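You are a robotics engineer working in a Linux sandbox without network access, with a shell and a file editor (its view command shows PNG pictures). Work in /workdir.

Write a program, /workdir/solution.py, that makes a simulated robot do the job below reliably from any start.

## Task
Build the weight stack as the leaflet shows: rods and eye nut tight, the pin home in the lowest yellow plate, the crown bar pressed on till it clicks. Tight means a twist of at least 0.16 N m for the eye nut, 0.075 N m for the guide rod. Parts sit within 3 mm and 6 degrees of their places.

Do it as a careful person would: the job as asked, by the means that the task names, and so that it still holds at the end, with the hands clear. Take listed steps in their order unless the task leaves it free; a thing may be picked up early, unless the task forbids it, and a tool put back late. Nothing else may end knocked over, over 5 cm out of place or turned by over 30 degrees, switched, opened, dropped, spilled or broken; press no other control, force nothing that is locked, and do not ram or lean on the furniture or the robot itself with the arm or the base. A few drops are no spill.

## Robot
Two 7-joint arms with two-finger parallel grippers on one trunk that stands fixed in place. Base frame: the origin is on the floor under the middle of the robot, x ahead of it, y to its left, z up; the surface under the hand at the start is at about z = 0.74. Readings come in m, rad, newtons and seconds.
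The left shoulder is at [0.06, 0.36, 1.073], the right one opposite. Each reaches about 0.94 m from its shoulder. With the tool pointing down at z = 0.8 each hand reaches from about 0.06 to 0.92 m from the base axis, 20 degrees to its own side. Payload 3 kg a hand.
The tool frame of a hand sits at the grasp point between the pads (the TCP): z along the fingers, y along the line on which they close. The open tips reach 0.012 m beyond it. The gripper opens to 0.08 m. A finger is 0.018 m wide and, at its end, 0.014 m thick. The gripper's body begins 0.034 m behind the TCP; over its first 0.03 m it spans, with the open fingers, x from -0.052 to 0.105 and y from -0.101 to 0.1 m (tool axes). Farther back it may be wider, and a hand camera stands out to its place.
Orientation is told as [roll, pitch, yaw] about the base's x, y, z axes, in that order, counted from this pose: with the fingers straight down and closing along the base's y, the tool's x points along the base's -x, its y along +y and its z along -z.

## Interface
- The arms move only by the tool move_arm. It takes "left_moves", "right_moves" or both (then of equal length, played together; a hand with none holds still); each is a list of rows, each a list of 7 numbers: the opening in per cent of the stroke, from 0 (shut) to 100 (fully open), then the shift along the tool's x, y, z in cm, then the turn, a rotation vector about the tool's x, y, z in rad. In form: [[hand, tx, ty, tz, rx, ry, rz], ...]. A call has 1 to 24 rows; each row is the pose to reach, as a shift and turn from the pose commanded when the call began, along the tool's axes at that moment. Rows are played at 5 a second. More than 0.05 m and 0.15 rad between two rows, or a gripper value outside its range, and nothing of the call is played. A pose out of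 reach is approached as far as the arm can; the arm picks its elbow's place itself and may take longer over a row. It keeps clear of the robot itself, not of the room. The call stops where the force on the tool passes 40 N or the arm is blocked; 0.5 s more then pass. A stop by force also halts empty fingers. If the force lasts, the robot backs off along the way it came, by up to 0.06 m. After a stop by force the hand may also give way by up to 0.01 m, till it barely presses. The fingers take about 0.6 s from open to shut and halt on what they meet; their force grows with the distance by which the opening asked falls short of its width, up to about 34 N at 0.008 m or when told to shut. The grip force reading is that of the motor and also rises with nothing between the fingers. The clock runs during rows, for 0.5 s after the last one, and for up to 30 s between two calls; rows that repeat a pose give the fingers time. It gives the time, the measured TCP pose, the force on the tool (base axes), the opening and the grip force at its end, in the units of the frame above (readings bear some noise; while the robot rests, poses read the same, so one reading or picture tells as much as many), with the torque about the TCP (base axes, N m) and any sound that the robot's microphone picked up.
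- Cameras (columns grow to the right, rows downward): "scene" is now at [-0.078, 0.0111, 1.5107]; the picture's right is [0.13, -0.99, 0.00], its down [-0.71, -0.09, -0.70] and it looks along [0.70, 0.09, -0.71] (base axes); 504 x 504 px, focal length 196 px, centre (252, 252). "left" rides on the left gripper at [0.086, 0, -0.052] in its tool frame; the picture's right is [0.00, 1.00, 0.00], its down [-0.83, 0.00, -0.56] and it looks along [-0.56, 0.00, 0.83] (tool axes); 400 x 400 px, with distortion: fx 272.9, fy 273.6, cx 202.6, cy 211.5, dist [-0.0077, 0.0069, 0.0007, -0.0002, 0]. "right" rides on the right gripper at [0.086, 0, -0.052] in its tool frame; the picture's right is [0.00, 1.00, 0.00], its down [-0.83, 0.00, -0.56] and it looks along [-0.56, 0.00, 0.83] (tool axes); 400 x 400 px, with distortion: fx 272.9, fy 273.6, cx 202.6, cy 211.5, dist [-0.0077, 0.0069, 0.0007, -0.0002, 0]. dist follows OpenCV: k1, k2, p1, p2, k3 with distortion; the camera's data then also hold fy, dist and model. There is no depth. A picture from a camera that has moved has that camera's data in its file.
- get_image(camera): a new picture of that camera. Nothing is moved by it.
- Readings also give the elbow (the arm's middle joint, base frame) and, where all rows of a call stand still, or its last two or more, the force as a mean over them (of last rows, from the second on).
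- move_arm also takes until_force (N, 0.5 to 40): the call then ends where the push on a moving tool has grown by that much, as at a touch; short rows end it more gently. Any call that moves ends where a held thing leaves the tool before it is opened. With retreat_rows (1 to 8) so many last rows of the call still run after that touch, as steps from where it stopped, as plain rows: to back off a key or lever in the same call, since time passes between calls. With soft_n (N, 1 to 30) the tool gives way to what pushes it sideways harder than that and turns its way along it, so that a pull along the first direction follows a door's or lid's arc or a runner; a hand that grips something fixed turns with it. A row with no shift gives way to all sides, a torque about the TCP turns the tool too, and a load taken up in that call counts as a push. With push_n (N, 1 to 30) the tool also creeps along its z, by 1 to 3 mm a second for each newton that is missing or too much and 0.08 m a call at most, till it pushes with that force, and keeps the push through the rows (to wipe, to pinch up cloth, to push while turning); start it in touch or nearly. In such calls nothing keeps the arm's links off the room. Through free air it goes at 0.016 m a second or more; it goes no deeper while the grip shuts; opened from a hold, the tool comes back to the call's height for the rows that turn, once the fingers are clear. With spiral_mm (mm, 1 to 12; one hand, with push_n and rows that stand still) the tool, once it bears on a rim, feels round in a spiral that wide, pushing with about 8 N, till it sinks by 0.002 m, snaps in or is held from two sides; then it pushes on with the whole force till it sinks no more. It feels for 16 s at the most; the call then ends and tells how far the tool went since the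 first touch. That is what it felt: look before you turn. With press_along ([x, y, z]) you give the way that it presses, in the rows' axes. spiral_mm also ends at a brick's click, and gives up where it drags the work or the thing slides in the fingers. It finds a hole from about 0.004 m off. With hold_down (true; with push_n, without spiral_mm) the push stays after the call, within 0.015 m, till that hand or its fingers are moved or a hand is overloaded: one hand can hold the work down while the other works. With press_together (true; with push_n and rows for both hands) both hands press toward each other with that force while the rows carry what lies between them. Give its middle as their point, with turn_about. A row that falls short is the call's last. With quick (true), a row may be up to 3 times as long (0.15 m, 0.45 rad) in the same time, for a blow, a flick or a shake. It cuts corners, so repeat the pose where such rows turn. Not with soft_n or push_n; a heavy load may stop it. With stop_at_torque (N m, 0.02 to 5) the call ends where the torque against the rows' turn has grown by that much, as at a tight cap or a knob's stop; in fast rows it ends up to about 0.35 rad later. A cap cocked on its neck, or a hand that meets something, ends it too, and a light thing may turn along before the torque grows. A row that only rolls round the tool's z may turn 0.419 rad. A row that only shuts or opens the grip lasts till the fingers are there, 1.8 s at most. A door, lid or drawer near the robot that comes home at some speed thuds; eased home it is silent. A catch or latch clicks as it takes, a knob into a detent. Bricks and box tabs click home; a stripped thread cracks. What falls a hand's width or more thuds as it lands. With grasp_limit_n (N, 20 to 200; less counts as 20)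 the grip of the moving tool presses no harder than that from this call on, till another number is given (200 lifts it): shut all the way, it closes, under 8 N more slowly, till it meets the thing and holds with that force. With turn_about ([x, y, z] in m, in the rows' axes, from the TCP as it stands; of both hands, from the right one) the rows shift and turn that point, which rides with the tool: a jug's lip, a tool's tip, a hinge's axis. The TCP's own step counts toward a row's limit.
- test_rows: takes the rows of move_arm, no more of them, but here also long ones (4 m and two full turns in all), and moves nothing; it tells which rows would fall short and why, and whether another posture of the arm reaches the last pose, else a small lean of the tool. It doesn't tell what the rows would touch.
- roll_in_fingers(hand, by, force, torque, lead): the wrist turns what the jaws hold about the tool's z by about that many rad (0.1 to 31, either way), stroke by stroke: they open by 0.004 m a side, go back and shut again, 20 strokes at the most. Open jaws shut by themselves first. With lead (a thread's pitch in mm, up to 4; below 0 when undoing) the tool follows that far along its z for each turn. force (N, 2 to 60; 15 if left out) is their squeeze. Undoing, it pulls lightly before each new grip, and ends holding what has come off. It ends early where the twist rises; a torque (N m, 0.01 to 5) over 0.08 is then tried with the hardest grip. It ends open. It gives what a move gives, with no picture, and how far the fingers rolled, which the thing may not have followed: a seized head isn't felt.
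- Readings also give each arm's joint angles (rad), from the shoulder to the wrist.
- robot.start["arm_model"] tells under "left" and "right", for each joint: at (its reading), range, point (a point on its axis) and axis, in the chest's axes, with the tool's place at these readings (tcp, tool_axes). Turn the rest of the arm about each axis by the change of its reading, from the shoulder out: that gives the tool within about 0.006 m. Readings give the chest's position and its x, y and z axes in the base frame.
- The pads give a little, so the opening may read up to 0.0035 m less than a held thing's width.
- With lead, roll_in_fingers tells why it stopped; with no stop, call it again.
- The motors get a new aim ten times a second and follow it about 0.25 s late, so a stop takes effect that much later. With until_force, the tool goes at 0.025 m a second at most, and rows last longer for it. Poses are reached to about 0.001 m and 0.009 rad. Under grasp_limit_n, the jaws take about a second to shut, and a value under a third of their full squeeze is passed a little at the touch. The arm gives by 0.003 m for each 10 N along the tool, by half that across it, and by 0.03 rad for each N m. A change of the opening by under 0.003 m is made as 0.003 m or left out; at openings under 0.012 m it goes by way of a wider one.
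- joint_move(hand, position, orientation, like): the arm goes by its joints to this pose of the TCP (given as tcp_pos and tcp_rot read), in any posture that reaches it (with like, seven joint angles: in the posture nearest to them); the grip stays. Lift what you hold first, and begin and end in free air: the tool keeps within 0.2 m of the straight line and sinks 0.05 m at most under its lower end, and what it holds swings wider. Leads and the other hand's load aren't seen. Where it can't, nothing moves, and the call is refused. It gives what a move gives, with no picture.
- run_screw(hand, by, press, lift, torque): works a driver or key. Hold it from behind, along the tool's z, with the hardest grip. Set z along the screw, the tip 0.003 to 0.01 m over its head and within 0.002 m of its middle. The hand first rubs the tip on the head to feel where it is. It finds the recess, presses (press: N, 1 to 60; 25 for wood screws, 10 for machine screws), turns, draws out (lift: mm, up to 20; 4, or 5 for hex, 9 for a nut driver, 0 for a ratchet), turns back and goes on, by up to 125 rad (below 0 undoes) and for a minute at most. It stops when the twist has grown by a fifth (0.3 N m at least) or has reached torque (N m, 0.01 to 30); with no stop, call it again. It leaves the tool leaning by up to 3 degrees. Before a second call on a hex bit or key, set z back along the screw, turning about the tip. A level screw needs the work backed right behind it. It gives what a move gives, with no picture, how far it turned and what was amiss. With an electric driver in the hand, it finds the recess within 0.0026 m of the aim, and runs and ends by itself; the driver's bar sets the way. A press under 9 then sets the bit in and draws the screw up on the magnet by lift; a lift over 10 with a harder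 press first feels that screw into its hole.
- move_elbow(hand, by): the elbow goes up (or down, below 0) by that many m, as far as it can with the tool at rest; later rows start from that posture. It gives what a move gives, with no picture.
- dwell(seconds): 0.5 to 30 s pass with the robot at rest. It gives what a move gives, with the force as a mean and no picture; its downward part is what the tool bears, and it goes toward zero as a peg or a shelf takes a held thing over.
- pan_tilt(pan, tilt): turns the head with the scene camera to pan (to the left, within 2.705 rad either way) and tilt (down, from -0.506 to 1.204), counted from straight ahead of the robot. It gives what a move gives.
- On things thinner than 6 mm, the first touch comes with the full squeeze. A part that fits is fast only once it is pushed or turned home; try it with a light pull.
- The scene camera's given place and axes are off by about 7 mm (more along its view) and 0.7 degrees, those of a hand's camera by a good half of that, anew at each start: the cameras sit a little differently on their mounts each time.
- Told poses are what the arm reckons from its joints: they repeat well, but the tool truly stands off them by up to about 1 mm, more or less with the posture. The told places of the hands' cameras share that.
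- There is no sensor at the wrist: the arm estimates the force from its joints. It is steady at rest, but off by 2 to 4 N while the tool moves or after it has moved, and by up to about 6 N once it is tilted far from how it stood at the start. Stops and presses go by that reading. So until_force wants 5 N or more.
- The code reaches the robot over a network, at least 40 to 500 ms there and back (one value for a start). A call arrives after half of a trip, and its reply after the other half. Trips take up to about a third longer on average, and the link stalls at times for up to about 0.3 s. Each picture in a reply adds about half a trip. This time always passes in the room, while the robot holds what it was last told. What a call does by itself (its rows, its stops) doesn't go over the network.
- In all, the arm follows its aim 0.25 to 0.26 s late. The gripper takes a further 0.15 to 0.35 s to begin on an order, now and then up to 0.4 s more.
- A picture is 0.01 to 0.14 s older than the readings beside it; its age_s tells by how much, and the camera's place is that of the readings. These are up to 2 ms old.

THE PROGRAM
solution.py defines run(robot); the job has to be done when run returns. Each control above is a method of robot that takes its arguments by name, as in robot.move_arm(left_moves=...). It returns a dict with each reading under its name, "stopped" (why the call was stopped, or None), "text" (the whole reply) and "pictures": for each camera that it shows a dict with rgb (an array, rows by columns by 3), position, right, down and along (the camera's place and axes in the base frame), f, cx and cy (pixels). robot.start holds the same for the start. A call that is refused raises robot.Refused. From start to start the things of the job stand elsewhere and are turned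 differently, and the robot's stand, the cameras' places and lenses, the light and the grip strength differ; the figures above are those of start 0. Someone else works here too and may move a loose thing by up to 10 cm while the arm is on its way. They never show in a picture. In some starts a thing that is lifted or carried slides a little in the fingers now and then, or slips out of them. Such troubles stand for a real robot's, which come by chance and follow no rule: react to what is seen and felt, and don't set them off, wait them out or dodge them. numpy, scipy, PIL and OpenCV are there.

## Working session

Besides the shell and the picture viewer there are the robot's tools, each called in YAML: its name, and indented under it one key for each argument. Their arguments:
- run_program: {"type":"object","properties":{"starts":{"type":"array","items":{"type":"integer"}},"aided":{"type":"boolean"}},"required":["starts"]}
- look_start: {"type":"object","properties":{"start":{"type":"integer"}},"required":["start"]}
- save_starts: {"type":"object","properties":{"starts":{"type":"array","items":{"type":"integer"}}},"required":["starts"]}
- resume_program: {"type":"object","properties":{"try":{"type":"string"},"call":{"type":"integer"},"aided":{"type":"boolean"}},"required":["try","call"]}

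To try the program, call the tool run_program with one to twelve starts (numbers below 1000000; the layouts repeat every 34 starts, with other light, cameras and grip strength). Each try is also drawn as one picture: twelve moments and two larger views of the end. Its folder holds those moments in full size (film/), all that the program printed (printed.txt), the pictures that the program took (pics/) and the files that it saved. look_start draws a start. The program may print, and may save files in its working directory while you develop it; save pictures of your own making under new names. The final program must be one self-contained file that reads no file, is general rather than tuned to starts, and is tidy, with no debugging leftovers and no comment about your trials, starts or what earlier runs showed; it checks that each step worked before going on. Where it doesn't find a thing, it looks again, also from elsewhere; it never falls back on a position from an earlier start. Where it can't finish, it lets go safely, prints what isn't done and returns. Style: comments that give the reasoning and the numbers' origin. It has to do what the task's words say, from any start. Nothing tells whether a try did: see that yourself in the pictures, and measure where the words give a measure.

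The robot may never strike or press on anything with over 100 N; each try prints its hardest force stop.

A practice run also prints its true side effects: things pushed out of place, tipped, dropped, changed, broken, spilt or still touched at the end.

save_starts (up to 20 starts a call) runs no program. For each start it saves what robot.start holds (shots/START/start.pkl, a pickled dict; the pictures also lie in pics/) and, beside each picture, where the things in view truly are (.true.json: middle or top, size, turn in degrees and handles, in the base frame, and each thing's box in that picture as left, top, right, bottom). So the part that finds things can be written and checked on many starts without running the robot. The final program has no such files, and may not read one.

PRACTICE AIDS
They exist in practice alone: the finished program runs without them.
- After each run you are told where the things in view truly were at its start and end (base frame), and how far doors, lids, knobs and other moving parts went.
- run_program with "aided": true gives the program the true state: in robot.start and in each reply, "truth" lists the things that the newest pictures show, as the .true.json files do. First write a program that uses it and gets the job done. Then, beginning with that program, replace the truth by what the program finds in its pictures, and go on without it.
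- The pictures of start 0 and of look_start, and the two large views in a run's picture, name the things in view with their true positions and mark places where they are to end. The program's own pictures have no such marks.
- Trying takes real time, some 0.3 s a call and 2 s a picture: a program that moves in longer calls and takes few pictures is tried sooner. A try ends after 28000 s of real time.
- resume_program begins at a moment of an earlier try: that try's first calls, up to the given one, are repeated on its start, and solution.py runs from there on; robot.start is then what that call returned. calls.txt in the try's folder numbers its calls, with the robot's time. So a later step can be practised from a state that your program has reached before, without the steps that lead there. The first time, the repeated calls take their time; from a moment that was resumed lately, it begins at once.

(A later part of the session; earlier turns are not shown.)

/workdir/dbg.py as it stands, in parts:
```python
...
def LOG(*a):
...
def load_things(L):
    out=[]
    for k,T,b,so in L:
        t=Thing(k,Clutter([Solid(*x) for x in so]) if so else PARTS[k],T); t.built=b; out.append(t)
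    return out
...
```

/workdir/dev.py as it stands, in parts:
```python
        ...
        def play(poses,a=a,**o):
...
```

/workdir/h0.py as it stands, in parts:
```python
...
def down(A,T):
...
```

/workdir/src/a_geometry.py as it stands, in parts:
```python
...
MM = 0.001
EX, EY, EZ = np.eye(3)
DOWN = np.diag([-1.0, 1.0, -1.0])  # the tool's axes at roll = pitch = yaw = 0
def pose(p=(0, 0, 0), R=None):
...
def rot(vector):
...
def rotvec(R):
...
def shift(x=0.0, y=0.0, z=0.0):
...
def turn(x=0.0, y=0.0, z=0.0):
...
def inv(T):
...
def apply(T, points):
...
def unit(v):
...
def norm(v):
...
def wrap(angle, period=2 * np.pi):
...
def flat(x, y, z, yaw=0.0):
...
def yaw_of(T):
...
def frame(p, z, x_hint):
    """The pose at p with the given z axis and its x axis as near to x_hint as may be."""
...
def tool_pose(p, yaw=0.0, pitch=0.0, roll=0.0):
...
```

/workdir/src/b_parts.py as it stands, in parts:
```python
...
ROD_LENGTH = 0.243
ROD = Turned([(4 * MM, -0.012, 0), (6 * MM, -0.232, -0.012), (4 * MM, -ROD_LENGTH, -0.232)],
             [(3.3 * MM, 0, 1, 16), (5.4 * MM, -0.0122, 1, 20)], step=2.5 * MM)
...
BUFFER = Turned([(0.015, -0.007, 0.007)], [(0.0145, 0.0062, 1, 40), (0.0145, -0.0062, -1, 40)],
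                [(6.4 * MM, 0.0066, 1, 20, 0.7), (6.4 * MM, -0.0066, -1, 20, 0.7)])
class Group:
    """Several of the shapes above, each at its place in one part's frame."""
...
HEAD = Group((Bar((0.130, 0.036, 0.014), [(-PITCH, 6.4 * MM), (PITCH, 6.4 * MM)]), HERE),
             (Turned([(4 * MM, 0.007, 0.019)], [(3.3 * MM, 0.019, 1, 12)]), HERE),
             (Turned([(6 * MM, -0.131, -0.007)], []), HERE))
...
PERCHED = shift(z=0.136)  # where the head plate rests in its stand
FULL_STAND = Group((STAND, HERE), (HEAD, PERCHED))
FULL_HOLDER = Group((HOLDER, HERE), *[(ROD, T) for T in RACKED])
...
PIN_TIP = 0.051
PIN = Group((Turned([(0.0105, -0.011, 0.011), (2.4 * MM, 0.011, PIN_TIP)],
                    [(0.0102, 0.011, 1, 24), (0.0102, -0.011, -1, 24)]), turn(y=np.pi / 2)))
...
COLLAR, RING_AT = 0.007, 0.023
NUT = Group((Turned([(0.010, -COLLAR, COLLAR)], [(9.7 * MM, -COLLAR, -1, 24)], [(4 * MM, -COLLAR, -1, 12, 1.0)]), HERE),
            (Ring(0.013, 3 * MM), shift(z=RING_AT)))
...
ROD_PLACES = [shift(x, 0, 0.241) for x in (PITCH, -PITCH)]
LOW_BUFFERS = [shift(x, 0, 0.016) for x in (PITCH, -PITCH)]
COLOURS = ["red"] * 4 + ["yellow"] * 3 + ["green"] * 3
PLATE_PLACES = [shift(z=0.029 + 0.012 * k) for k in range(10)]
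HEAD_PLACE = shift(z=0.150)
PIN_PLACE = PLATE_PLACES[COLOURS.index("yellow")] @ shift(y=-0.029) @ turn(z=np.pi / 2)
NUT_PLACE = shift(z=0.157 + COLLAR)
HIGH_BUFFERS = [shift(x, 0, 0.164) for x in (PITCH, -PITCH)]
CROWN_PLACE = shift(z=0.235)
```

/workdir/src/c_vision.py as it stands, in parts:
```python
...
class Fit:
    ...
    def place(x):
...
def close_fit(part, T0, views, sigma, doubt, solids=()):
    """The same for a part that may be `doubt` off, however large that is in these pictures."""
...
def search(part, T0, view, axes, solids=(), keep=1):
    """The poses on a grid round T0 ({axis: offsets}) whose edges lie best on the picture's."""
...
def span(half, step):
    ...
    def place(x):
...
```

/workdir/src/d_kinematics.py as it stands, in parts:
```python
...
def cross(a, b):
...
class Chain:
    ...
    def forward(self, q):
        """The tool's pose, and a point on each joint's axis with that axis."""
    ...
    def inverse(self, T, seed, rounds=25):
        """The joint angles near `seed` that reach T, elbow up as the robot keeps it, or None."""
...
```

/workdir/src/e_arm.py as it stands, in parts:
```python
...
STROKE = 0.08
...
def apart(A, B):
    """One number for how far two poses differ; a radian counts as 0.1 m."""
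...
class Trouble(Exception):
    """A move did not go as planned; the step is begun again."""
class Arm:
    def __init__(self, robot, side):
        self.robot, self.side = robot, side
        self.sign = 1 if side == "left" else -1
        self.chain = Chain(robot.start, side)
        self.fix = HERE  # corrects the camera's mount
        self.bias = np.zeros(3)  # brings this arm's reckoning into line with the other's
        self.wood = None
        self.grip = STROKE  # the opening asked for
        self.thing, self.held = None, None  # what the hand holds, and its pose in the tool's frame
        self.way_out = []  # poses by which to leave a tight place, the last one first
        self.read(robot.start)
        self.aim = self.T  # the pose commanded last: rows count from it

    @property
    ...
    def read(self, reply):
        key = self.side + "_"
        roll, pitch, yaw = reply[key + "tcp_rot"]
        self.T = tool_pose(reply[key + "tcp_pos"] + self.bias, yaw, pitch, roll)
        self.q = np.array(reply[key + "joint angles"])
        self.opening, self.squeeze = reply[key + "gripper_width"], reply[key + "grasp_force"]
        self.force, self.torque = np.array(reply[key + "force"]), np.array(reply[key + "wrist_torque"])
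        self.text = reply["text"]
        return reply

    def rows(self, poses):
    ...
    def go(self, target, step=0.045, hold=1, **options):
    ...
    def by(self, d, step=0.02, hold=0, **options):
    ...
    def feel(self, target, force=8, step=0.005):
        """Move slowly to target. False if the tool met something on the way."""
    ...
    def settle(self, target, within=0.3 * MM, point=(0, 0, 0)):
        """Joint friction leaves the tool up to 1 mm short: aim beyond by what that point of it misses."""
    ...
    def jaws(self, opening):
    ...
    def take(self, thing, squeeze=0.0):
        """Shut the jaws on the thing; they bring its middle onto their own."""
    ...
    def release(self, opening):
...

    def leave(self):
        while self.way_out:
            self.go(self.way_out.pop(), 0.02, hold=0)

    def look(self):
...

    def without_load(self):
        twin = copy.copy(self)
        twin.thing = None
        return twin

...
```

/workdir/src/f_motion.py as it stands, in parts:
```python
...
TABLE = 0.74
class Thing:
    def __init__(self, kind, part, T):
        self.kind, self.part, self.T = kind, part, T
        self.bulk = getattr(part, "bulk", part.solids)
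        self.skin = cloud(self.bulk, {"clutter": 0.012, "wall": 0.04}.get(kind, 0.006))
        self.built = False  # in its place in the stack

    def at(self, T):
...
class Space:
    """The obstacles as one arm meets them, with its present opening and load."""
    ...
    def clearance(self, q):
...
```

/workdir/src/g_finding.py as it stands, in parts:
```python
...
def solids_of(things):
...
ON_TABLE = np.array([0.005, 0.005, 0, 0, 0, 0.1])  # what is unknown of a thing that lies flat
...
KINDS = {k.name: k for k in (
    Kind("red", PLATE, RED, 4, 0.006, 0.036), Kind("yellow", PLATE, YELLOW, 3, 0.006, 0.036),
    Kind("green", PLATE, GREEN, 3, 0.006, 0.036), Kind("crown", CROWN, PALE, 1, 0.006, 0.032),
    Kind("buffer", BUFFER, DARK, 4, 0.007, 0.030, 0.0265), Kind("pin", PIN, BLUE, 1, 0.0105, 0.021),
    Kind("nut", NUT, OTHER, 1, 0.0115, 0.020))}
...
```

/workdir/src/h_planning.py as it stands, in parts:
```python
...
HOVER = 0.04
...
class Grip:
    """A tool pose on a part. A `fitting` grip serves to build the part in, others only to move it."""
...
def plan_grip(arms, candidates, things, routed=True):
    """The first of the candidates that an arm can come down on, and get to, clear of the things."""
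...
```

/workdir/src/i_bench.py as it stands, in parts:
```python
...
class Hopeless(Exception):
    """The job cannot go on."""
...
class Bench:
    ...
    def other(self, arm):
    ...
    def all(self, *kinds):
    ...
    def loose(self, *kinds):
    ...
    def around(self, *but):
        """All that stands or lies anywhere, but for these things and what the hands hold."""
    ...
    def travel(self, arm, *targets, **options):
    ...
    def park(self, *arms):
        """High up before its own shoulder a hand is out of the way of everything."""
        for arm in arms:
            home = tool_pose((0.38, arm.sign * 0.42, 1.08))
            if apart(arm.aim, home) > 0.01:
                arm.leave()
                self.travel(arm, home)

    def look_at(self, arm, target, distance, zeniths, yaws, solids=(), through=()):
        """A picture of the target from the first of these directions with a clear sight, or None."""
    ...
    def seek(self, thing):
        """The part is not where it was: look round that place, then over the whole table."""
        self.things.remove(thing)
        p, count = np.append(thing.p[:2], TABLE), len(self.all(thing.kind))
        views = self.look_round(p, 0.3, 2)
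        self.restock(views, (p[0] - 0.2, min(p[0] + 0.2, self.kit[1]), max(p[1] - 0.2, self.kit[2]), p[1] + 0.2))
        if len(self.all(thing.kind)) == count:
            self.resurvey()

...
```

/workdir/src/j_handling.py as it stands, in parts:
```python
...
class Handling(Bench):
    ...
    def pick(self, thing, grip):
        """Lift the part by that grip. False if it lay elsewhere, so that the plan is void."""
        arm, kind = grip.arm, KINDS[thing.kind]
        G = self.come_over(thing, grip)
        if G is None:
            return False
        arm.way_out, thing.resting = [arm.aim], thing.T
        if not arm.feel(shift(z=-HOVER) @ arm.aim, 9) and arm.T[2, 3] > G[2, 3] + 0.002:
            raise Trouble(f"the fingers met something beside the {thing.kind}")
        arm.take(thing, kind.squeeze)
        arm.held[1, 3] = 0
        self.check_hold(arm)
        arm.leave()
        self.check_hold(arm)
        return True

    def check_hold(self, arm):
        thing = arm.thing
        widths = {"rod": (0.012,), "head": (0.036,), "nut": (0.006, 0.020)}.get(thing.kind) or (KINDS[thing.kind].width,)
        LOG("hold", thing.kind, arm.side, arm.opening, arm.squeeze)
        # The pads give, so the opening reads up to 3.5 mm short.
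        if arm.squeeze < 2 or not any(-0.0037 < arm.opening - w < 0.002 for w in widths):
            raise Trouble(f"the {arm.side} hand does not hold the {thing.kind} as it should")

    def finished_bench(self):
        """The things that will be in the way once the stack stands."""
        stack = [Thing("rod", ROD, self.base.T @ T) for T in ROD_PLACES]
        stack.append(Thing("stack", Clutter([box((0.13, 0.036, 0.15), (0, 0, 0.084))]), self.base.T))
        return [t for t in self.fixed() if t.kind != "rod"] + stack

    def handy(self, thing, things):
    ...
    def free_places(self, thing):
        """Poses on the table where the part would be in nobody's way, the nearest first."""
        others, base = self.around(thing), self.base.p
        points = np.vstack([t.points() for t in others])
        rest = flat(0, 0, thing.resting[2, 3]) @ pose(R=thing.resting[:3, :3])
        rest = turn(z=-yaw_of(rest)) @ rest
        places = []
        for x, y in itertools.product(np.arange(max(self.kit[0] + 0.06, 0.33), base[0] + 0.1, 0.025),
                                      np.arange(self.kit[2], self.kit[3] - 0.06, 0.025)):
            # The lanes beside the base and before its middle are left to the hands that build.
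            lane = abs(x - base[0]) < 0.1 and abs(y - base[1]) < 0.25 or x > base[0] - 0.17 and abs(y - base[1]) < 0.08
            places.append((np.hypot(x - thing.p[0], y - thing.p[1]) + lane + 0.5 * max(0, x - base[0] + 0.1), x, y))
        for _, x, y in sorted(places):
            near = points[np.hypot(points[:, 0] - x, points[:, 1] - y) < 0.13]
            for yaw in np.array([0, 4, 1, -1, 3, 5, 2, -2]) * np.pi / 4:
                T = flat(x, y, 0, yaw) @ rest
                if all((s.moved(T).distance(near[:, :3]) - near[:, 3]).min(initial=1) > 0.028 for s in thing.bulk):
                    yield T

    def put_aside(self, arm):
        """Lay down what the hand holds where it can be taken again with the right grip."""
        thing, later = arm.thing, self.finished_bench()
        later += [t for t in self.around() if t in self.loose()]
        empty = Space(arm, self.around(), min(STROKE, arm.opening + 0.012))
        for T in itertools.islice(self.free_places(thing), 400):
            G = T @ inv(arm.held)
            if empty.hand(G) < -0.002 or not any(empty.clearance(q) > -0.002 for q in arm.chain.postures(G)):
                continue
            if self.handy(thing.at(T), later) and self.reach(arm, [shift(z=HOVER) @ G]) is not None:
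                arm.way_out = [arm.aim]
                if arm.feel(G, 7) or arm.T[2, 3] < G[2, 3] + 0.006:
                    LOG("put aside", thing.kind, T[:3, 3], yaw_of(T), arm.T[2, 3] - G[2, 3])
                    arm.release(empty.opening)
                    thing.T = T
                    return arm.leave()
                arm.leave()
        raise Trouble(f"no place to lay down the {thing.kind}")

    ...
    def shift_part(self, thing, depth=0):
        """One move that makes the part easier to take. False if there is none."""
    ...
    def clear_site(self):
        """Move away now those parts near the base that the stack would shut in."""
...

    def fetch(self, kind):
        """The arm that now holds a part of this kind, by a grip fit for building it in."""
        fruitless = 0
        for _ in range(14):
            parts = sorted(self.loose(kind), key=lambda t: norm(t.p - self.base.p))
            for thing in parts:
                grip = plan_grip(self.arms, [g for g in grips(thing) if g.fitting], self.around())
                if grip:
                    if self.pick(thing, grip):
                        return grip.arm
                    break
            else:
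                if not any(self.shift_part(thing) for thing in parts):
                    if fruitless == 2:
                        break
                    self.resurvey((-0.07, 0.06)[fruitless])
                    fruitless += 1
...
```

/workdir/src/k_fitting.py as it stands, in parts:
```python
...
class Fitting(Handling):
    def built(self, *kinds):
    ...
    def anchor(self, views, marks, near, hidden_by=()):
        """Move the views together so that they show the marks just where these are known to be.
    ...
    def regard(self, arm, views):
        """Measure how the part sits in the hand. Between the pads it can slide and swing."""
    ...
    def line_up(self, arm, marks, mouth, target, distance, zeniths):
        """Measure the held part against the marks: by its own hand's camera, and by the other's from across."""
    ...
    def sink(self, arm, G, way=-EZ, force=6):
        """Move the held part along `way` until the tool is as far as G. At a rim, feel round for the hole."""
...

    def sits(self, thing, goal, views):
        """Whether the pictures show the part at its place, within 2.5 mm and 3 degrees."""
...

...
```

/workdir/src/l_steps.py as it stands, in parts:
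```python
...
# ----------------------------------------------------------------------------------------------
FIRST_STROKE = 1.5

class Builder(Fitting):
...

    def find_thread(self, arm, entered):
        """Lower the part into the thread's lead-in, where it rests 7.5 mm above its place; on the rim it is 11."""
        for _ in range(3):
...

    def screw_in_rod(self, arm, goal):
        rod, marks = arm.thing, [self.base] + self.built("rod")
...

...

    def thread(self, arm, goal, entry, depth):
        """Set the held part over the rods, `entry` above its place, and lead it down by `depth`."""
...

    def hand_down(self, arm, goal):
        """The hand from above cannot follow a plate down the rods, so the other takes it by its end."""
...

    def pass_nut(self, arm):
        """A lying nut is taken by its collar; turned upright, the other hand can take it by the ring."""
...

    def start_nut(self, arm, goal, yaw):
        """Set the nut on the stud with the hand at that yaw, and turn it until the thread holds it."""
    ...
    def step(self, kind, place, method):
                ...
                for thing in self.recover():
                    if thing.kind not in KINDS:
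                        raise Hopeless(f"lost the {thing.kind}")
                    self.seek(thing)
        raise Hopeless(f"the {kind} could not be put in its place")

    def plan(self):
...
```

View /workdir/tmp/a.png

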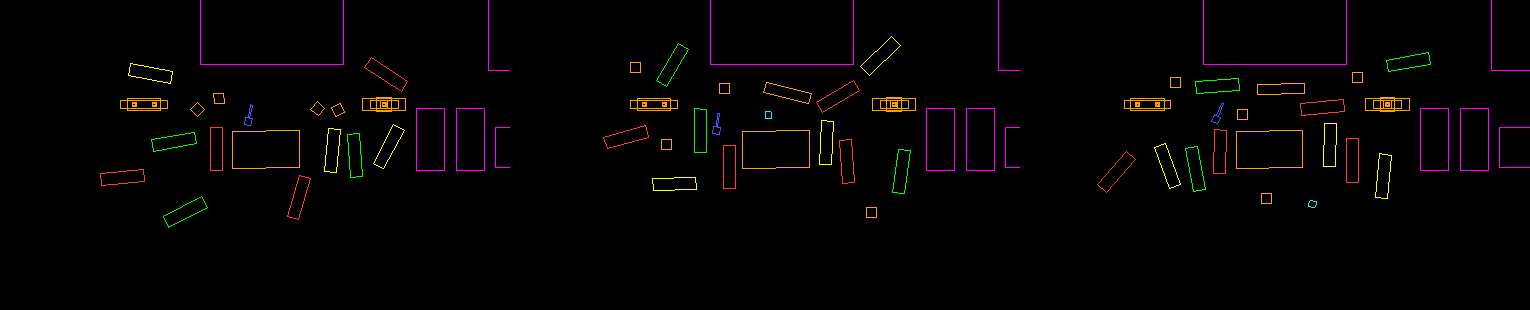

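```bash
cd /workdir
python3 - <<'E'
import re
def sub(p,a,b,cnt=1):
    s=open(p).read(); assert a in s,(p,a); open(p,'w').write(s.replace(a,b) if cnt==0 else s.replace(a,b,cnt))
e='src/e_arm.py'
sub(e,"        self.way_out = []  # poses by which to leave a tight place, the last one first\n","        self.way_out = None  # in a tight place: the pose to which the hand can back out straight\n")
sub(e,'''    def leave(self):
        while self.way_out:
            self.go(self.way_out.pop(), 0.02, hold=0)
''','''    def leave(self, to=None, **options):
        """Back out without turning. False if a touch that was asked for ended that."""
        self.way_out = self.way_out if to is None else to
        if self.way_out is not None and self.by(self.way_out[:3, 3] - self.aim[:3, 3], **options):
            self.way_out = None
        return self.way_out is None

    def roll(self, by, torque):
        """Screw in what is between the jaws (the threads are M8, pitch 1.25 mm). True once it is that tight."""
        self.read(self.robot.roll_in_fingers(hand=self.side, by=float(by), force=30, torque=torque, lead=1.25))
        self.aim, self.grip = self.T, self.opening
        return "rose to the torque" in self.text

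    def raise_elbow(self):
        """The ways are planned with the elbow over the line from shoulder to wrist, but it drifts aside."""
        points = self.chain.forward(self.q)[1]
        off = (points[3] - points[1]) @ unit(cross(EZ, points[4] - points[1]))
        if abs(off) > 0.08:
            self.read(self.robot.move_elbow(hand=self.side, by=0.2))
            LOG("elbow", self.side, off, self.q[2], (self.T - self.aim)[:3, 3])
            self.aim = self.T
''')
sub(e,'''    def without_load(self):''','''    def holds(self):
        widths = {"rod": (0.012,), "head": (0.036,), "nut": (0.006, 0.020)}.get(self.thing.kind)
        # The pads give, so the opening reads up to 3.5 mm short.
        return self.squeeze > 2 and any(-0.0037 < self.opening - w < 0.002 for w in widths or [KINDS[self.thing.kind].width])

    def check_hold(self):
        if not self.holds():
            LOG("bad hold", self.thing.kind, self.side, self.opening, self.squeeze, self.T[:3, 3])
            raise Trouble(f"the {self.side} hand does not hold the {self.thing.kind} as it should")

    def without_load(self):''')
j='src/j_handling.py'; s=open(j).read(); a=s.index("    def check_hold"); b=s.index("    def finished_bench"); open(j,'w').write(s[:a]+s[b:])
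for p in (j,'src/l_steps.py','src/k_fitting.py'):
    s=open(p).read()
    s=re.sub(r"self\.check_hold\((\w+)\)",r"\1.check_hold()",s)
    s=re.sub(r"(\w+)\.way_out = \[(.+)\]\n\s+\1\.leave\(\)",r"\1.leave(\2)",s)
    s=re.sub(r"(\w+)\.way_out = \[\]",r"\1.way_out = None",s)
    s=re.sub(r"(\w+)\.way_out = \[(.+)\]\n",r"\1.way_out = \2\n",s)
    s=s.replace("arm.way_out, thing.resting = [arm.aim], thing.T","arm.way_out, thing.resting = arm.aim, thing.T")
    open(p,'w').write(s)
sub('src/i_bench.py',"                self.travel(arm, home)\n","                self.travel(arm, home)\n                arm.raise_elbow()\n")
sub('src/f_motion.py',"        self.built = False  # in its place in the stack\n","        self.resting = T  # how it lay when it was last picked up\n        self.entered = False  # in its hole or on its rods, so that it can be let go\n        self.built = False  # finished, and seen in its place\n")
E
grep -n "way_out\|leave(" src/*.py | cut -c1-150
```

```text
src/e_arm.py:36:        self.way_out = None  # in a tight place: the pose to which the hand can back out straight
src/e_arm.py:116:    def leave(self, to=None, **options):
src/e_arm.py:118:        self.way_out = self.way_out if to is None else to
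src/e_arm.py:119:        if self.way_out is not None and self.by(self.way_out[:3, 3] - self.aim[:3, 3], **options):
src/e_arm.py:120:            self.way_out = None
src/e_arm.py:121:        return self.way_out is None
src/i_bench.py:67:                arm.leave()
src/j_handling.py:30:        arm.way_out, thing.resting = arm.aim, thing.T
src/j_handling.py:36:        arm.leave()
src/j_handling.py:78:                arm.way_out = arm.aim
src/j_handling.py:83:                    return arm.leave()
src/j_handling.py:84:                arm.leave()
src/j_handling.py:93:        arm.way_out = arm.aim
src/j_handling.py:100:        arm.way_out = None
src/l_steps.py:35:        arm.way_out = arm.aim
src/l_steps.py:40:        arm.leave(shift(z=lift) @ arm.aim)
src/l_steps.py:65:        arm.way_out = arm.aim
src/l_steps.py:80:        arm.leave(shift(z=0.06) @ arm.aim)
src/l_steps.py:106:        arm.way_out = arm.aim
src/l_steps.py:122:        helper.way_out = helper.aim
src/l_steps.py:127:        arm.leave(shift(z=0.08) @ arm.aim)
src/l_steps.py:135:        helper.way_out = None
src/l_steps.py:152:        arm.leave(shift(z=0.07) @ arm.aim)
src/l_steps.py:172:        arm.way_out = arm.aim
src/l_steps.py:202:        arm.leave(pose(0.02 * EZ - 0.05 * way) @ arm.aim)
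src/l_steps.py:226:        helper.way_out = helper.aim
src/l_steps.py:234:        helper.leave()
src/l_steps.py:249:        arm.way_out = arm.aim
src/l_steps.py:283:            arm.way_out = hand(yaw + back, 0.017)
src/l_steps.py:307:        arm.leave(shift(z=0.07) @ arm.aim)
src/l_steps.py:323:        arm.leave(shift(z=0.05) @ arm.aim)
src/l_steps.py:336:            arm.leave()
```

```bash
cd /workdir && cp -r src tmp/src_ctx5a && python3 - <<'E'
import re
def sub(p,a,b,cnt=1):
    s=open(p).read(); assert a in s,(p,a); open(p,'w').write(s.replace(a,b,cnt))
def cut(p,a,b,new):
    s=open(p).read(); i=s.index(a); j=s.index(b,i) if b else len(s); open(p,'w').write(s[:i]+new+s[j:])
sub('src/b_parts.py',"FULL_STAND =","# Tipped by 64.5 degrees it stands on one end and the tip of its stem, and a hand can let go of it.\nTRIPOD = shift(z=0.0617) @ turn(y=np.radians(64.5))\nFULL_STAND =")
e='src/e_arm.py'
sub(e,'''        self.text = reply["text"]
''','''        self.text = reply["text"]
        self.clicked |= "snap" in self.text or "click" in self.text
''')
sub(e,"        self.read(robot.start)\n","        self.clicked = False\n        self.read(robot.start)\n        self.clicked = False\n".replace("        self.read(robot.start)\n        self.clicked = False\n","        self.read(robot.start)\n"))
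j='src/j_handling.py'
sub(j,'''        places = []
        for x, y in itertools.product(''','''        places, wide = [], 0.1 * (thing.part is HEAD)
        for x, y in itertools.product(''')
sub(j,'''            lane = abs(x - base[0]) < 0.1 and abs(y - base[1]) < 0.25 or x > base[0] - 0.17 and abs(y - base[1]) < 0.08
''','''            beside = abs(x - base[0]) < 0.1 + wide and abs(y - base[1]) < 0.25 + 3 * wide
            lane = beside or x > base[0] - 0.17 - 2 * wide and abs(y - base[1]) < 0.08 + wide
''')
sub(j,"points[:, 1] - y) < 0.13]","points[:, 1] - y) < 0.13 + wide]")
sub(j,"            if self.handy(thing.at(T), later) and self.reach(arm, [shift(z=HOVER) @ G]) is not None:","            if (thing.part is HEAD or self.handy(thing.at(T), later)) and self.reach(arm, [shift(z=HOVER) @ G]) is not None:")
sub(j,'''        later += [t for t in self.around() if t in self.loose()]
''','''        later += [t for t in self.around() if t in self.loose()]
        if thing.part is HEAD:  # the camera's end up
            thing.resting = shift(z=TABLE) @ TRIPOD @ turn(z=np.pi * (arm.held[0, 0] > 0))
''')
sub(j,'''    def fetch(self, kind):
        """The arm that now holds a part of this kind, by a grip fit for building it in."""
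        fruitless = 0
''','''    def take_upright(self, kind):
        """Draw a rod out of its holder, or take the head plate, so that its long end hangs from the hand."""
        thing = min(self.loose(kind), key=lambda t: norm(t.p - self.base.p))
        # 24 mm down the rod the hand's body still clears the top of the other one.
        at, opening, lift = (-0.024, 0.035, 0.075) if kind == "rod" else (0.004, 0.05, 0.15)
        ways = [Grip(thing.T @ pose(at * EZ, rot(a * EZ) @ DOWN), (opening,), 0, True) for a in (0, np.pi)]
        grip = plan_grip(self.arms, ways, self.around())
        if grip is None:
            raise Hopeless(f"the {kind} cannot be reached")
        arm, views = grip.arm, []
        self.park(self.other(arm))
        arm.grip = opening
        for y in (-0.04, 0.04):
            self.travel(arm, shift(z=0.07) @ grip.T @ shift(y=y))
            views.append(arm.look())
        ground = flat(*thing.p[:2], TABLE)
        beside = [t for t in self.loose("holder", "stand", "rod") if t is not thing and norm((t.p - thing.p)[:2]) < 0.07]
        f = close_fit(Group(*[(t.part, inv(ground) @ t.T) for t in beside + [thing]]), ground, views, ON_TABLE, 0.003)
        own = close_fit(thing.part, f.T @ inv(ground) @ thing.T, views, [0.002] * 3 + [0.01, 0.01, 0.05], 0.002,
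                        solids_of(beside))
        LOG("fixture", kind, f.share, own.share, (own.T[:3, 3] - thing.p) * 1000, rotvec(inv(thing.T) @ own.T))
        if own.share < 0.45:
            raise Trouble(f"the {kind} is not seen where it stood")
        G = pose(own.T[:3, 3], rot(rotvec(own.T @ inv(thing.T)) * EZ)) @ pose(-thing.p) @ grip.T
        thing.resting, thing.T = thing.T, own.T
        arm.settle(shift(z=HOVER) @ G, 0.5 * MM)
        arm.way_out = arm.aim
        if not arm.feel(shift(z=-HOVER) @ arm.aim, 9):
            raise Trouble(f"the fingers met something beside the {kind}")
        arm.take(thing)
        arm.check_hold()
        arm.leave(shift(z=lift) @ arm.aim)
        arm.check_hold()
        return arm

    def set_head_aside(self, parts):
        """In its stand the head plate bars the way to what lies far behind it."""
        for head in self.loose("head"):
            if head.T[2, 2] > 0.9 and any(norm((t.p - head.p)[:2]) < 0.25 for t in parts):
                self.put_aside(self.take_upright("head"))
                return True
        return False

    def fetch(self, kind):
        """The arm that now holds a part of this kind, by a grip fit for building it in."""
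        for arm in self.arms:
            if arm.thing and arm.thing.kind == kind:
                return arm
        if kind not in KINDS:
            return self.take_upright(kind)
        fruitless = 0
''')
sub(j,"                if not any(self.shift_part(thing) for thing in parts):","                if not any(self.shift_part(thing) for thing in parts) and not self.set_head_aside(parts):")
k='src/k_fitting.py'
cut(k,"    def sits(self",None,'''    def grasp(self, arm, thing, G, opening, away):
        """Shut the jaws on a part that is in the stack already, coming from `away`."""
        arm.grip = opening
        if apart(arm.aim, G) > 0.08:
            arm.leave()
            self.travel(arm, pose(away) @ G)
        arm.way_out = pose(away) @ G
        if not arm.feel(G, 8):
            raise Trouble(f"the fingers met something beside the {thing.kind}")
        arm.take(thing)
        arm.check_hold()

    def inspect(self, arm, goal, yaw):
        """A picture of that place in the stack, from before it and to one side."""
        self.park(self.other(arm))
        height = goal[2, 3] - self.base.p[2]
        view = self.look_at(arm, goal[:3, 3] - 0.35 * height * EZ, 0.17 + 0.5 * height, (1.0, 0.8, 0.6),
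                            arm.sign * (yaw + np.array([0, 0.3, -0.3, 0.6])), through=self.built())
        if view is None:
            raise Trouble("no clear view of the stack")
        return view

    def locate(self, thing, goal, view):
        """The part's pose at its place or on the way in, as the picture shows it; None if it does not."""
        solids = solids_of(self.built())
        self.anchor([view], [self.base] + self.built("rod"), goal[:3, 3], thing.at(goal).solids())
        if thing.part is PIN:  # part way in, its knob droops
            ways = {0: np.arange(-0.034, MM, 0.002), 2: np.arange(-0.008, MM, 0.002), 4: np.arange(-0.2, 0.01, 0.05)}
        else:
            ways = {2: np.arange(0, 0.013 if thing.part in (ROD, NUT) else ROD_PLACES[0][2, 3] + self.base.p[2] - goal[2, 3], MM)}
        starts = [goal @ turn(z=a) for a in np.arange(0, np.pi, 0.2 if thing.part is NUT else 4)]
        fits = [close_fit(thing.part, T, [view], [0.002] * 3 + [0.03, 0.03, 0.05], 0.002, solids)
                for T in [thing.T] + [search(thing.part, T, view, ways, solids)[0] for T in starts]]
        f = fits[0] if fits[0].share > 0.7 else max(fits, key=lambda f: f.share)
        LOG("locate", thing.kind, f.share, f.count, (inv(goal) @ f.T)[:3, 3] * 1000, rotvec(inv(goal) @ f.T), f.spread[:3] * 1000, fits[0].share)
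        return f.T if f.share > 0.5 else None

    def sits(self, arm, thing, goal, view=None):
        """Whether the part is seen at its place. In doubt, look again from two more sides."""
        seen = None
        for yaw in [None] * (view is not None) + [-0.6, 0.4]:
            T = self.locate(thing, goal, view if yaw is None else self.inspect(arm, goal, yaw))
            if T is not None and norm(T[:3, 3] - goal[:3, 3]) < 2.5 * MM:
                thing.T = pose(goal[:3, 3], T[:3, :3]) if thing.part is NUT else goal
                return True
            seen = seen if T is None else T
        thing.T, thing.entered = (thing.T, False) if seen is None else (seen, True)
        return False
''')
l='src/l_steps.py'
cut(l,"FIRST_STROKE = 1.5","    def find_thread",'''# The tool's yaw from the rods' line within which the hand's body sinks between the rods.
WINDOW = 0.87


class Builder(Fitting):
    """Each step has two halves: entering the part, and driving it home. The second can be repeated."""

''')
cut(l,"    def screw_in_rod","    def thread",'''    def try_thread(self, arm):
        """A light pull tells whether the thread has caught."""
        if arm.feel(shift(z=0.004) @ arm.aim, 5, 0.001):
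            raise Trouble(f"the {arm.thing.kind}'s thread has not caught")
        arm.thing.entered = True

    def enter_rod(self, arm, goal):
        foot = apply(goal, -(ROD_LENGTH - 0.011) * EZ)  # the mouth of the hole

        def upright(height):
            """The tool's pose with the rod upright and its end so high over the mouth."""
            P = arm.aim @ arm.held
            return frame(foot + (ROD_LENGTH + height) * EZ, EZ, P[:3, 0]) @ inv(arm.held)

        self.travel(arm, *[pose(foot + (ROD_LENGTH + 0.015) * EZ - R @ arm.held[:3, 3], R)
                           for R in (rot(a * EZ) @ DOWN for a in (0, 0.5, -0.5))])
        arm.way_out = arm.aim
        arm.settle(upright(0.006), MM)
        self.line_up(arm, [self.base] + self.built("rod"), foot, foot + 0.04 * EZ, 0.22, (1.0, 0.8))
        arm.settle(upright(0.002), point=apply(arm.held, -ROD_LENGTH * EZ))
        self.find_thread(arm, shift(z=0.0093) @ goal)
        arm.roll(3.0, 0.13)
        arm.jaws(0)
        self.try_thread(arm)

    def tighten_rod(self, arm, rod, goal):
        if not arm.thing:
            self.grasp(arm, rod, tool_pose(rod.p - 0.024 * EZ), 0.035, 0.06 * EZ)
        arm.thing, rod.T, arm.way_out = None, goal, shift(z=0.06) @ arm.aim
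        # 0.13 N m leaves a margin over the task's 0.075. The thread takes six turns, a call about three.
        if not any(arm.roll(31, 0.13) for _ in range(3)):
            raise Trouble("the rod does not come tight")
        arm.jaws(0.035)
        arm.leave()

''')
cut(l,"    def hand_down","    def pass_nut",'''    def enter_on_rods(self, arm, goal):
        """A plate or buffer goes from 10 mm over the rods' tops to well down their shafts."""
        self.sink(arm, self.thread(arm, goal, self.built("rod")[0].p[2] + 0.010 - goal[2, 3], 0.041))
        arm.thing.entered = True

    def enter_head(self, arm, goal):
        # The stem's end, 131 mm down, enters the stack before the plate meets the rods.
        self.sink(arm, self.thread(arm, goal, 0.127, 0.067))
        arm.thing.entered = True

    def let_slide(self, arm, thing, goal):
        """A rubber buffer is left to slide down its rod; if it has stuck, it is led down."""
        if not arm.thing:
            return self.hand_down(arm, thing, goal)
        arm.release(0.04)
        thing.T = goal
        arm.leave(shift(z=0.07) @ arm.aim)

    def hand_down(self, arm, thing, goal):
        """The hand from above cannot follow a plate down the rods, so the other takes it by its end."""
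        helper, reach = self.other(arm), 0.058
        if thing.part is BUFFER:
            helper, reach = self.left if goal[1, 3] > self.base.p[1] else self.right, 0.008
        if arm.thing:
            thing.T = arm.T @ arm.held
        else:
            self.park(self.other(helper))
        outward, helper.grip = goal[:3, 0] * np.sign(goal[1, 0]) * helper.sign, 0.05
        space = Space(helper, self.around(thing) + [self.other(helper).without_load()], helper.grip)
        for lean in (0.26, 0.17, 0.08):
            G = frame(thing.p + reach * outward + 0.004 * EZ, -np.cos(lean) * outward - np.sin(lean) * EZ, EZ)
            if space.hand(G) >= -0.003 and self.reach(helper, [pose(0.07 * outward) @ G]) is not None:
                break
        else:
            raise Trouble(f"the {helper.side} hand cannot get at the {thing.kind}")
        helper.way_out = helper.aim
        helper.go(G, 0.015)
        helper.jaws(KINDS["buffer"].squeeze * (thing.part is BUFFER))
        LOG("helper grip", helper.opening, helper.squeeze, helper.force)
        if arm.thing:
            arm.release(0.05)
            arm.leave(shift(z=0.08) @ arm.aim)
        # Down to 3 mm over its place, or as far as the table lets the hand go.
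        space, q, drop = Space(helper, self.around(thing), 0.05), helper.q, 0
        while drop < thing.p[2] - goal[2, 3] - 0.0045:
            q = helper.chain.inverse(shift(z=-drop - 0.003) @ G, q)
            if q is None or space.clearance(q) < -0.002:
                break
            drop += 0.003
        helper.way_out, thing.T = None, goal
        try:
            helper.feel(shift(z=-drop) @ helper.aim, 14)
            LOG("lowered", helper.T[2, 3] - 0.004 - goal[2, 3], helper.force)
        finally:
            helper.jaws(0.05)
            helper.by(0.07 * outward + 0.02 * EZ, hold=1)
        return helper.look()

    def enter_pin(self, arm, goal):
        pin, way = arm.thing, goal[:3, 0]
        hole, plates = apply(goal, 0.011 * EX), self.built("red", "yellow")[-5:]

        def out_by(length):
            return pose(-length * way) @ goal @ inv(arm.held)

        self.travel(arm, out_by(0.06))
        arm.way_out = arm.aim
        arm.settle(out_by(0.046), MM)
        view = arm.look()
        self.anchor([view], plates, hole, pin.at(arm.T @ arm.held).solids())
        self.regard(arm, [view])
        arm.settle(out_by(0.042), point=apply(arm.held, PIN_TIP * EX))
        # The hand's body lets the 40 mm shaft go in by 16 mm. Let go there, the knob droops.
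        self.sink(arm, out_by(0.024), way)
        pin.entered = True
        arm.release(0.034)
        mouth, hanging, view = pose(hole, goal[:3, :3]), Group((PIN, shift(x=-0.035))), arm.look()
        self.anchor([view], plates, hole, pin.solids())
        T = search(hanging, mouth, view, {4: span(0.2, 0.02), 5: span(0.1, 0.02)})[0]
        f = close_fit(hanging, T, [view], (0.001, 0, 0, 0, 0.1, 0.1), 0.001)
        LOG("hanging", f.share, (f.T[:3, 3] - hole) * 1000, rotvec(inv(mouth) @ f.T))
        if f.share < 0.5:
            raise Trouble("the pin is not seen in its hole")
        pin.T = f.T @ shift(x=-0.035)

    def push_pin(self, arm, pin, goal):
        """Leaning back by 41 degrees, the hand can follow the knob right up to the plate."""
        way, droop = goal[:3, 0], rotvec(inv(goal) @ pin.T)[1]
        G = tool_pose(apply(pin.T, -0.007 * EX), yaw_of(goal), droop - 0.72)
        self.grasp(arm, pin, G, 0.034, 0.02 * EZ - 0.05 * way)
        arm.settle(pose(way * ((pin.p - goal[:3, 3]) @ way)) @ goal @ inv(arm.held))
        for force in PIN_FORCES:
            short = (goal[:3, 3] - (arm.aim @ arm.held)[:3, 3]) @ way
            arm.feel(pose(way * (short + 0.016)) @ arm.aim, force, 0.002)
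            LOG("pin push", ((arm.T @ arm.held)[:3, 3] - goal[:3, 3]) * 1000, arm.force)
            if force > PIN_ENOUGH and (goal[:3, 3] - (arm.T @ arm.held)[:3, 3]) @ way < 0.002:
                break
        arm.release(0.034)
        pin.T = goal
        arm.leave()

''')
sub(l,"WINDOW = 0.87\n","WINDOW = 0.87\nPIN_FORCES, PIN_ENOUGH = (8, 14, 20, 26), 10\n")
cut(l,"    def start_nut",None,'''    def enter_nut(self, arm, goal):
        """The thread takes six turns: begun at this angle, the ring comes home inside the window."""
        if arm.opening > 0.012:
            arm = self.pass_nut(arm)
        nut, mouth, rods = arm.thing, goal[:3, 3] + 0.012 * EZ, yaw_of(self.base.T)

        def upright(height, yaw):
            P = frame(goal[:3, 3] + height * EZ, EZ, (tool_pose(mouth, rods + yaw) @ arm.held)[:3, 0])
            return P @ inv(arm.held)

        self.travel(arm, upright(0.06, np.pi / 2))
        arm.way_out = arm.aim
        arm.settle(upright(0.017, np.pi / 2), MM)
        self.line_up(arm, self.built("head", "rod"), mouth, mouth, 0.25, (1.25, 1.05))
        arm.settle(upright(0.014, 0.25), point=apply(arm.held, -COLLAR * EZ))
        self.find_thread(arm, shift(z=0.0095) @ goal)
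        axis = pose((arm.T @ arm.held)[:3, 3])
        arm.play([axis @ turn(z=-a) @ inv(axis) @ arm.aim for a in np.linspace(0, 0.25 + WINDOW, 14)], push_n=4)
        LOG("nut turned", ((arm.T @ arm.held)[:3, 3] - goal[:3, 3]) * 1000, arm.force)
        self.try_thread(arm)
        nut.T, self.free_strokes = flat(*goal[:3, 3], rods - WINDOW), 11

    def tighten_nut(self, arm, nut, goal):
        """Half a turn at a time, since the jaws can only hold the ring by its flat sides.

        Over the rods the hand's body lets the pads reach just the ring's top. That runs the nut down,
        but the final twist wants the deeper grip that the window between the rods allows.
        """
        rods, top = yaw_of(self.base.T), self.built("rod")[0].p[2]

        def hand(yaw, depth):
            return tool_pose((*goal[:2, 3], top - depth), rods + yaw)

        def swing(start, end, depth, step):
            arm.play([hand(a, depth) for a in np.linspace(start, end, int(abs(end - start) / step) + 2)])

        def hand_yaw():
            return wrap(yaw_of(arm.T) - np.pi - rods)

        def take_ring(yaw, depth):
            arm.way_out = hand(yaw, 0.005)
            arm.jaws(0.016)
            swing(hand_yaw(), yaw, 0.017, 0.4)
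            if not arm.feel(hand(yaw, depth), 8, 0.004):
                raise Trouble("the fingers came down on the nut's ring")
            arm.jaws(0)
            LOG("ring", yaw, arm.opening, arm.force, (arm.T[:3, 3] - goal[:3, 3]) * 1000, arm.q[6])
            if not 0.004 < arm.opening < 0.012:
                raise Trouble("the fingers missed the nut's ring")

        if not arm.thing:
            arm.grip = 0.016
            self.travel(arm, hand(0, 0.005))
        arm.thing, tight = None, 0
        for _ in range(22):
            yaw = (yaw_of(nut.T) - rods + WINDOW - 0.2) % np.pi - WINDOW + 0.2
            inside = yaw < WINDOW + 0.05
            if not tight:
                take_ring(yaw, 0.040 if inside and not self.free_strokes else 0.0315)
            if self.free_strokes:
                self.free_strokes -= 1
                swing(yaw, -WINDOW, 0.0315, 0.25)
            else:
                # 0.22 N m leaves a margin over the task's 0.16. The pads wind up, so it is asked for twice.
                by = 0.2 if tight else min(1.5, yaw + WINDOW if inside else yaw - WINDOW)
                tight = tight + 1 if arm.roll(by, 0.22) else 0
                LOG("roll", yaw, by, hand_yaw(), tight, arm.opening, arm.T[2, 3] - top)
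            nut.T = flat(*goal[:3, 3], rods + hand_yaw())
            if tight == 2:
                arm.jaws(0.016)
                arm.leave(shift(z=0.07) @ arm.aim)
                return
        raise Trouble("the nut does not come tight")

    def enter_crown(self, arm, goal):
        # It rests on the spigots' catches 2 mm above its place.
        self.sink(arm, self.thread(arm, goal, 0.015, 0.011))
        arm.thing.entered = True

    def press_crown(self, arm, crown, goal):
        if not arm.thing:
            self.grasp(arm, crown, tool_pose(crown.p + 0.004 * EZ, yaw_of(self.base.T)), 0.05, 0.05 * EZ)
        for force in (8, 15, 22, 28, 34, 34):
            clicked = arm.clicked  # one more push after the click makes sure of both rods
            # The arm gives by half a millimetre for each newton.
            arm.feel(shift(z=goal[2, 3] - 0.022 - (arm.aim @ arm.held)[2, 3]) @ arm.aim, force, 0.0015)
            LOG("crown push", ((arm.T @ arm.held)[:3, 3] - goal[:3, 3]) * 1000, arm.force)
            if clicked:
                break
        else:
            raise Trouble("the crown bar does not click")
        arm.release(0.05)
        crown.T = goal
        arm.leave(shift(z=0.05) @ arm.aim)

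    def clear_hands(self):
        """Get the hands out of tight places. Returns what they have lost or had to let go."""
        gone = []

        def let_go(arm):
            gone.append(arm.thing)
            arm.release(min(STROKE, arm.opening + 0.012))

        for arm in self.arms:
            arm.play([arm.aim])
            if not arm.thing and arm.squeeze > 2 or arm.thing and (arm.thing.entered or not arm.holds()):
                let_go(arm)
        if self.left.thing and self.left.thing is self.right.thing:
            let_go(min(self.arms, key=lambda arm: arm.opening))
        for arm in self.arms:
            if not arm.leave(until_force=15):
                let_go(arm)
                arm.leave()
        return [t for t in gone if t and all(t is not arm.thing for arm in self.arms)]

    def recover(self, goal=None):
        """After trouble: empty the hands, and find again what they have lost."""
        lost = self.clear_hands()
        for arm in self.arms:
            if arm.thing and arm.thing.kind in KINDS:
                self.put_aside(arm)
        for thing in lost:
            # What slipped over its place may well have gone in.
            thing.entered |= goal is not None and norm((thing.p - goal[:3, 3])[:2]) < 0.03
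            if not thing.entered:
                self.seek(thing)

    def step(self, kind, place, enter, drive):
        thing, troubled = None, False
        for _ in range(7):
            goal = self.base.T @ place
            try:
                if troubled:
                    self.recover(goal)
                if troubled and thing and thing.entered:
                    if self.sits(arm, thing, goal) and drive in (self.hand_down, self.let_slide):
                        break
                    if not thing.entered:
                        self.seek(thing)
                if not (thing and thing.entered):
                    arm = self.fetch(kind)
                    thing = arm.thing
                    enter(arm, goal)
                    arm = next((a for a in self.arms if a.thing), arm)
                if self.sits(arm, thing, goal, drive(arm, thing, goal)):
                    break
                thing.entered = True
                raise Trouble("it is not seen at its place")
            except Trouble as trouble:
                LOG("TROUBLE", kind, trouble)
                print(f"{kind}: {trouble}; trying again")
                troubled = True
        else:
            raise Hopeless(f"the {kind} could not be put in its place")
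        thing.built = True

    def plan(self):
        steps = [("rod", T, self.enter_rod, self.tighten_rod) for T in ROD_PLACES]
        steps += [("buffer", T, self.enter_on_rods, self.let_slide) for T in LOW_BUFFERS]
        steps += [(colour, T, self.enter_on_rods, self.hand_down) for colour, T in zip(COLOURS, PLATE_PLACES)]
        steps += [("head", HEAD_PLACE, self.enter_head, self.hand_down), ("pin", PIN_PLACE, self.enter_pin, self.push_pin),
                  ("nut", NUT_PLACE, self.enter_nut, self.tighten_nut)]
        steps += [("buffer", T, self.enter_on_rods, self.let_slide) for T in HIGH_BUFFERS]
        return steps + [("crown", CROWN_PLACE, self.enter_crown, self.press_crown)]

    def prepare(self):
        for troubled in range(6):
            try:
                if troubled:
                    self.recover()
                return self.clear_site()
            except Trouble as trouble:
                LOG("TROUBLE", trouble)
                print(f"clearing the site: {trouble}; trying again")
''')
sub('src/i_bench.py','''        self.things.remove(thing)
        p, count''','''        if thing.kind not in KINDS:
            thing.T = thing.resting
            return
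        self.things.remove(thing)
        p, count''')
sub('dbg.py',"t.built=b;","t.built=t.entered=b;")
E
python3 - <<'E'
exec(open('/workdir/dev.py').read())
h=Thing('head',HEAD,TRIPOD); print(apply(TRIPOD,[(.065,0,-.007),(.006,0,-.131),(0,0,.019)]))
E
echo "PIN_ENOUGH=25" > extra.py; ./mk.sh 026_start1 17
```

```text
[[ 0.0217  0.      0.    ]
 [-0.1157  0.     -0.0001]
 [ 0.0171  0.      0.0699]]
try 026_start1 call 658 step 15
```

resume_program:
  try: "026_start1"
  call: 658

```text
start 1: the program ran to its end; ended at 2274 s after 285 calls; force stops 0; side effects: none; picture: runs/034_start1/film.png
truly, at the start (base frame, m): red stack plate middle [0.575, 0.129, 0.746], turned -7.0 degrees; red stack plate middle [0.498, -0.26, 0.746], turned -11.0 degrees; red stack plate middle [0.593, 0.407, 0.746], turned 27.0 degrees; red stack plate middle [0.688, -0.234, 0.746], turned -95.0 degrees; yellow stack plate middle [0.503, -0.183, 0.746], turned -4.0 degrees; yellow stack plate middle [0.481, 0.206, 0.746], turned -15.0 degrees; yellow stack plate middle [0.5, -0.416, 0.746], turned 177.0 degrees; green stack plate middle [0.42, 0.303, 0.746], turned 165.0 degrees; green stack plate middle [0.561, -0.345, 0.746], turned 9.0 degrees; green stack plate middle [0.679, 0.172, 0.746], turned -91.0 degrees; head plate middle [0.695, -0.395, 0.82], turned -90.0 degrees; selector pin middle [0.68, -0.003, 0.751], turned -91.0 degrees; rubber buffer middle [0.748, 0.162, 0.747], turned 122.0 degrees; rubber buffer middle [0.407, 0.06, 0.747], turned 146.0 degrees; rubber buffer middle [0.774, -0.297, 0.747], turned 146.0 degrees; rubber buffer middle [0.687, -0.115, 0.747], turned -137.0 degrees
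truly, at the end (base frame, m): red stack plate middle [0.56, -0.04, 0.778], turned 90.0 degrees; red stack plate middle [0.559, -0.039, 0.79], turned -90.0 degrees; red stack plate middle [0.56, -0.039, 0.814], turned -90.0 degrees; red stack plate middle [0.559, -0.04, 0.802], turned 90.0 degrees; yellow stack plate middle [0.56, -0.04, 0.826], turned -90.0 degrees; yellow stack plate middle [0.56, -0.039, 0.838], turned 90.0 degrees; yellow stack plate middle [0.56, -0.04, 0.85], turned 90.0 degrees; green stack plate middle [0.559, -0.04, 0.886], turned -90.0 degrees; green stack plate middle [0.56, -0.04, 0.874], turned 90.0 degrees; green stack plate middle [0.56, -0.04, 0.862], turned 90.0 degrees; head plate middle [0.559, -0.04, 0.842], turned -90.0 degrees; selector pin middle [0.533, -0.04, 0.824], turned 96.0 degrees; rubber buffer middle [0.56, -0.085, 0.913], turned 30.0 degrees; rubber buffer middle [0.56, 0.005, 0.765], turned 57.0 degrees; rubber buffer middle [0.56, -0.085, 0.765], turned -48.0 degrees; eye nut middle [0.56, -0.04, 0.929], turned -75.0 degrees
nut: it is not seen at its place; trying again
done 943 calls 2273.4 s
```

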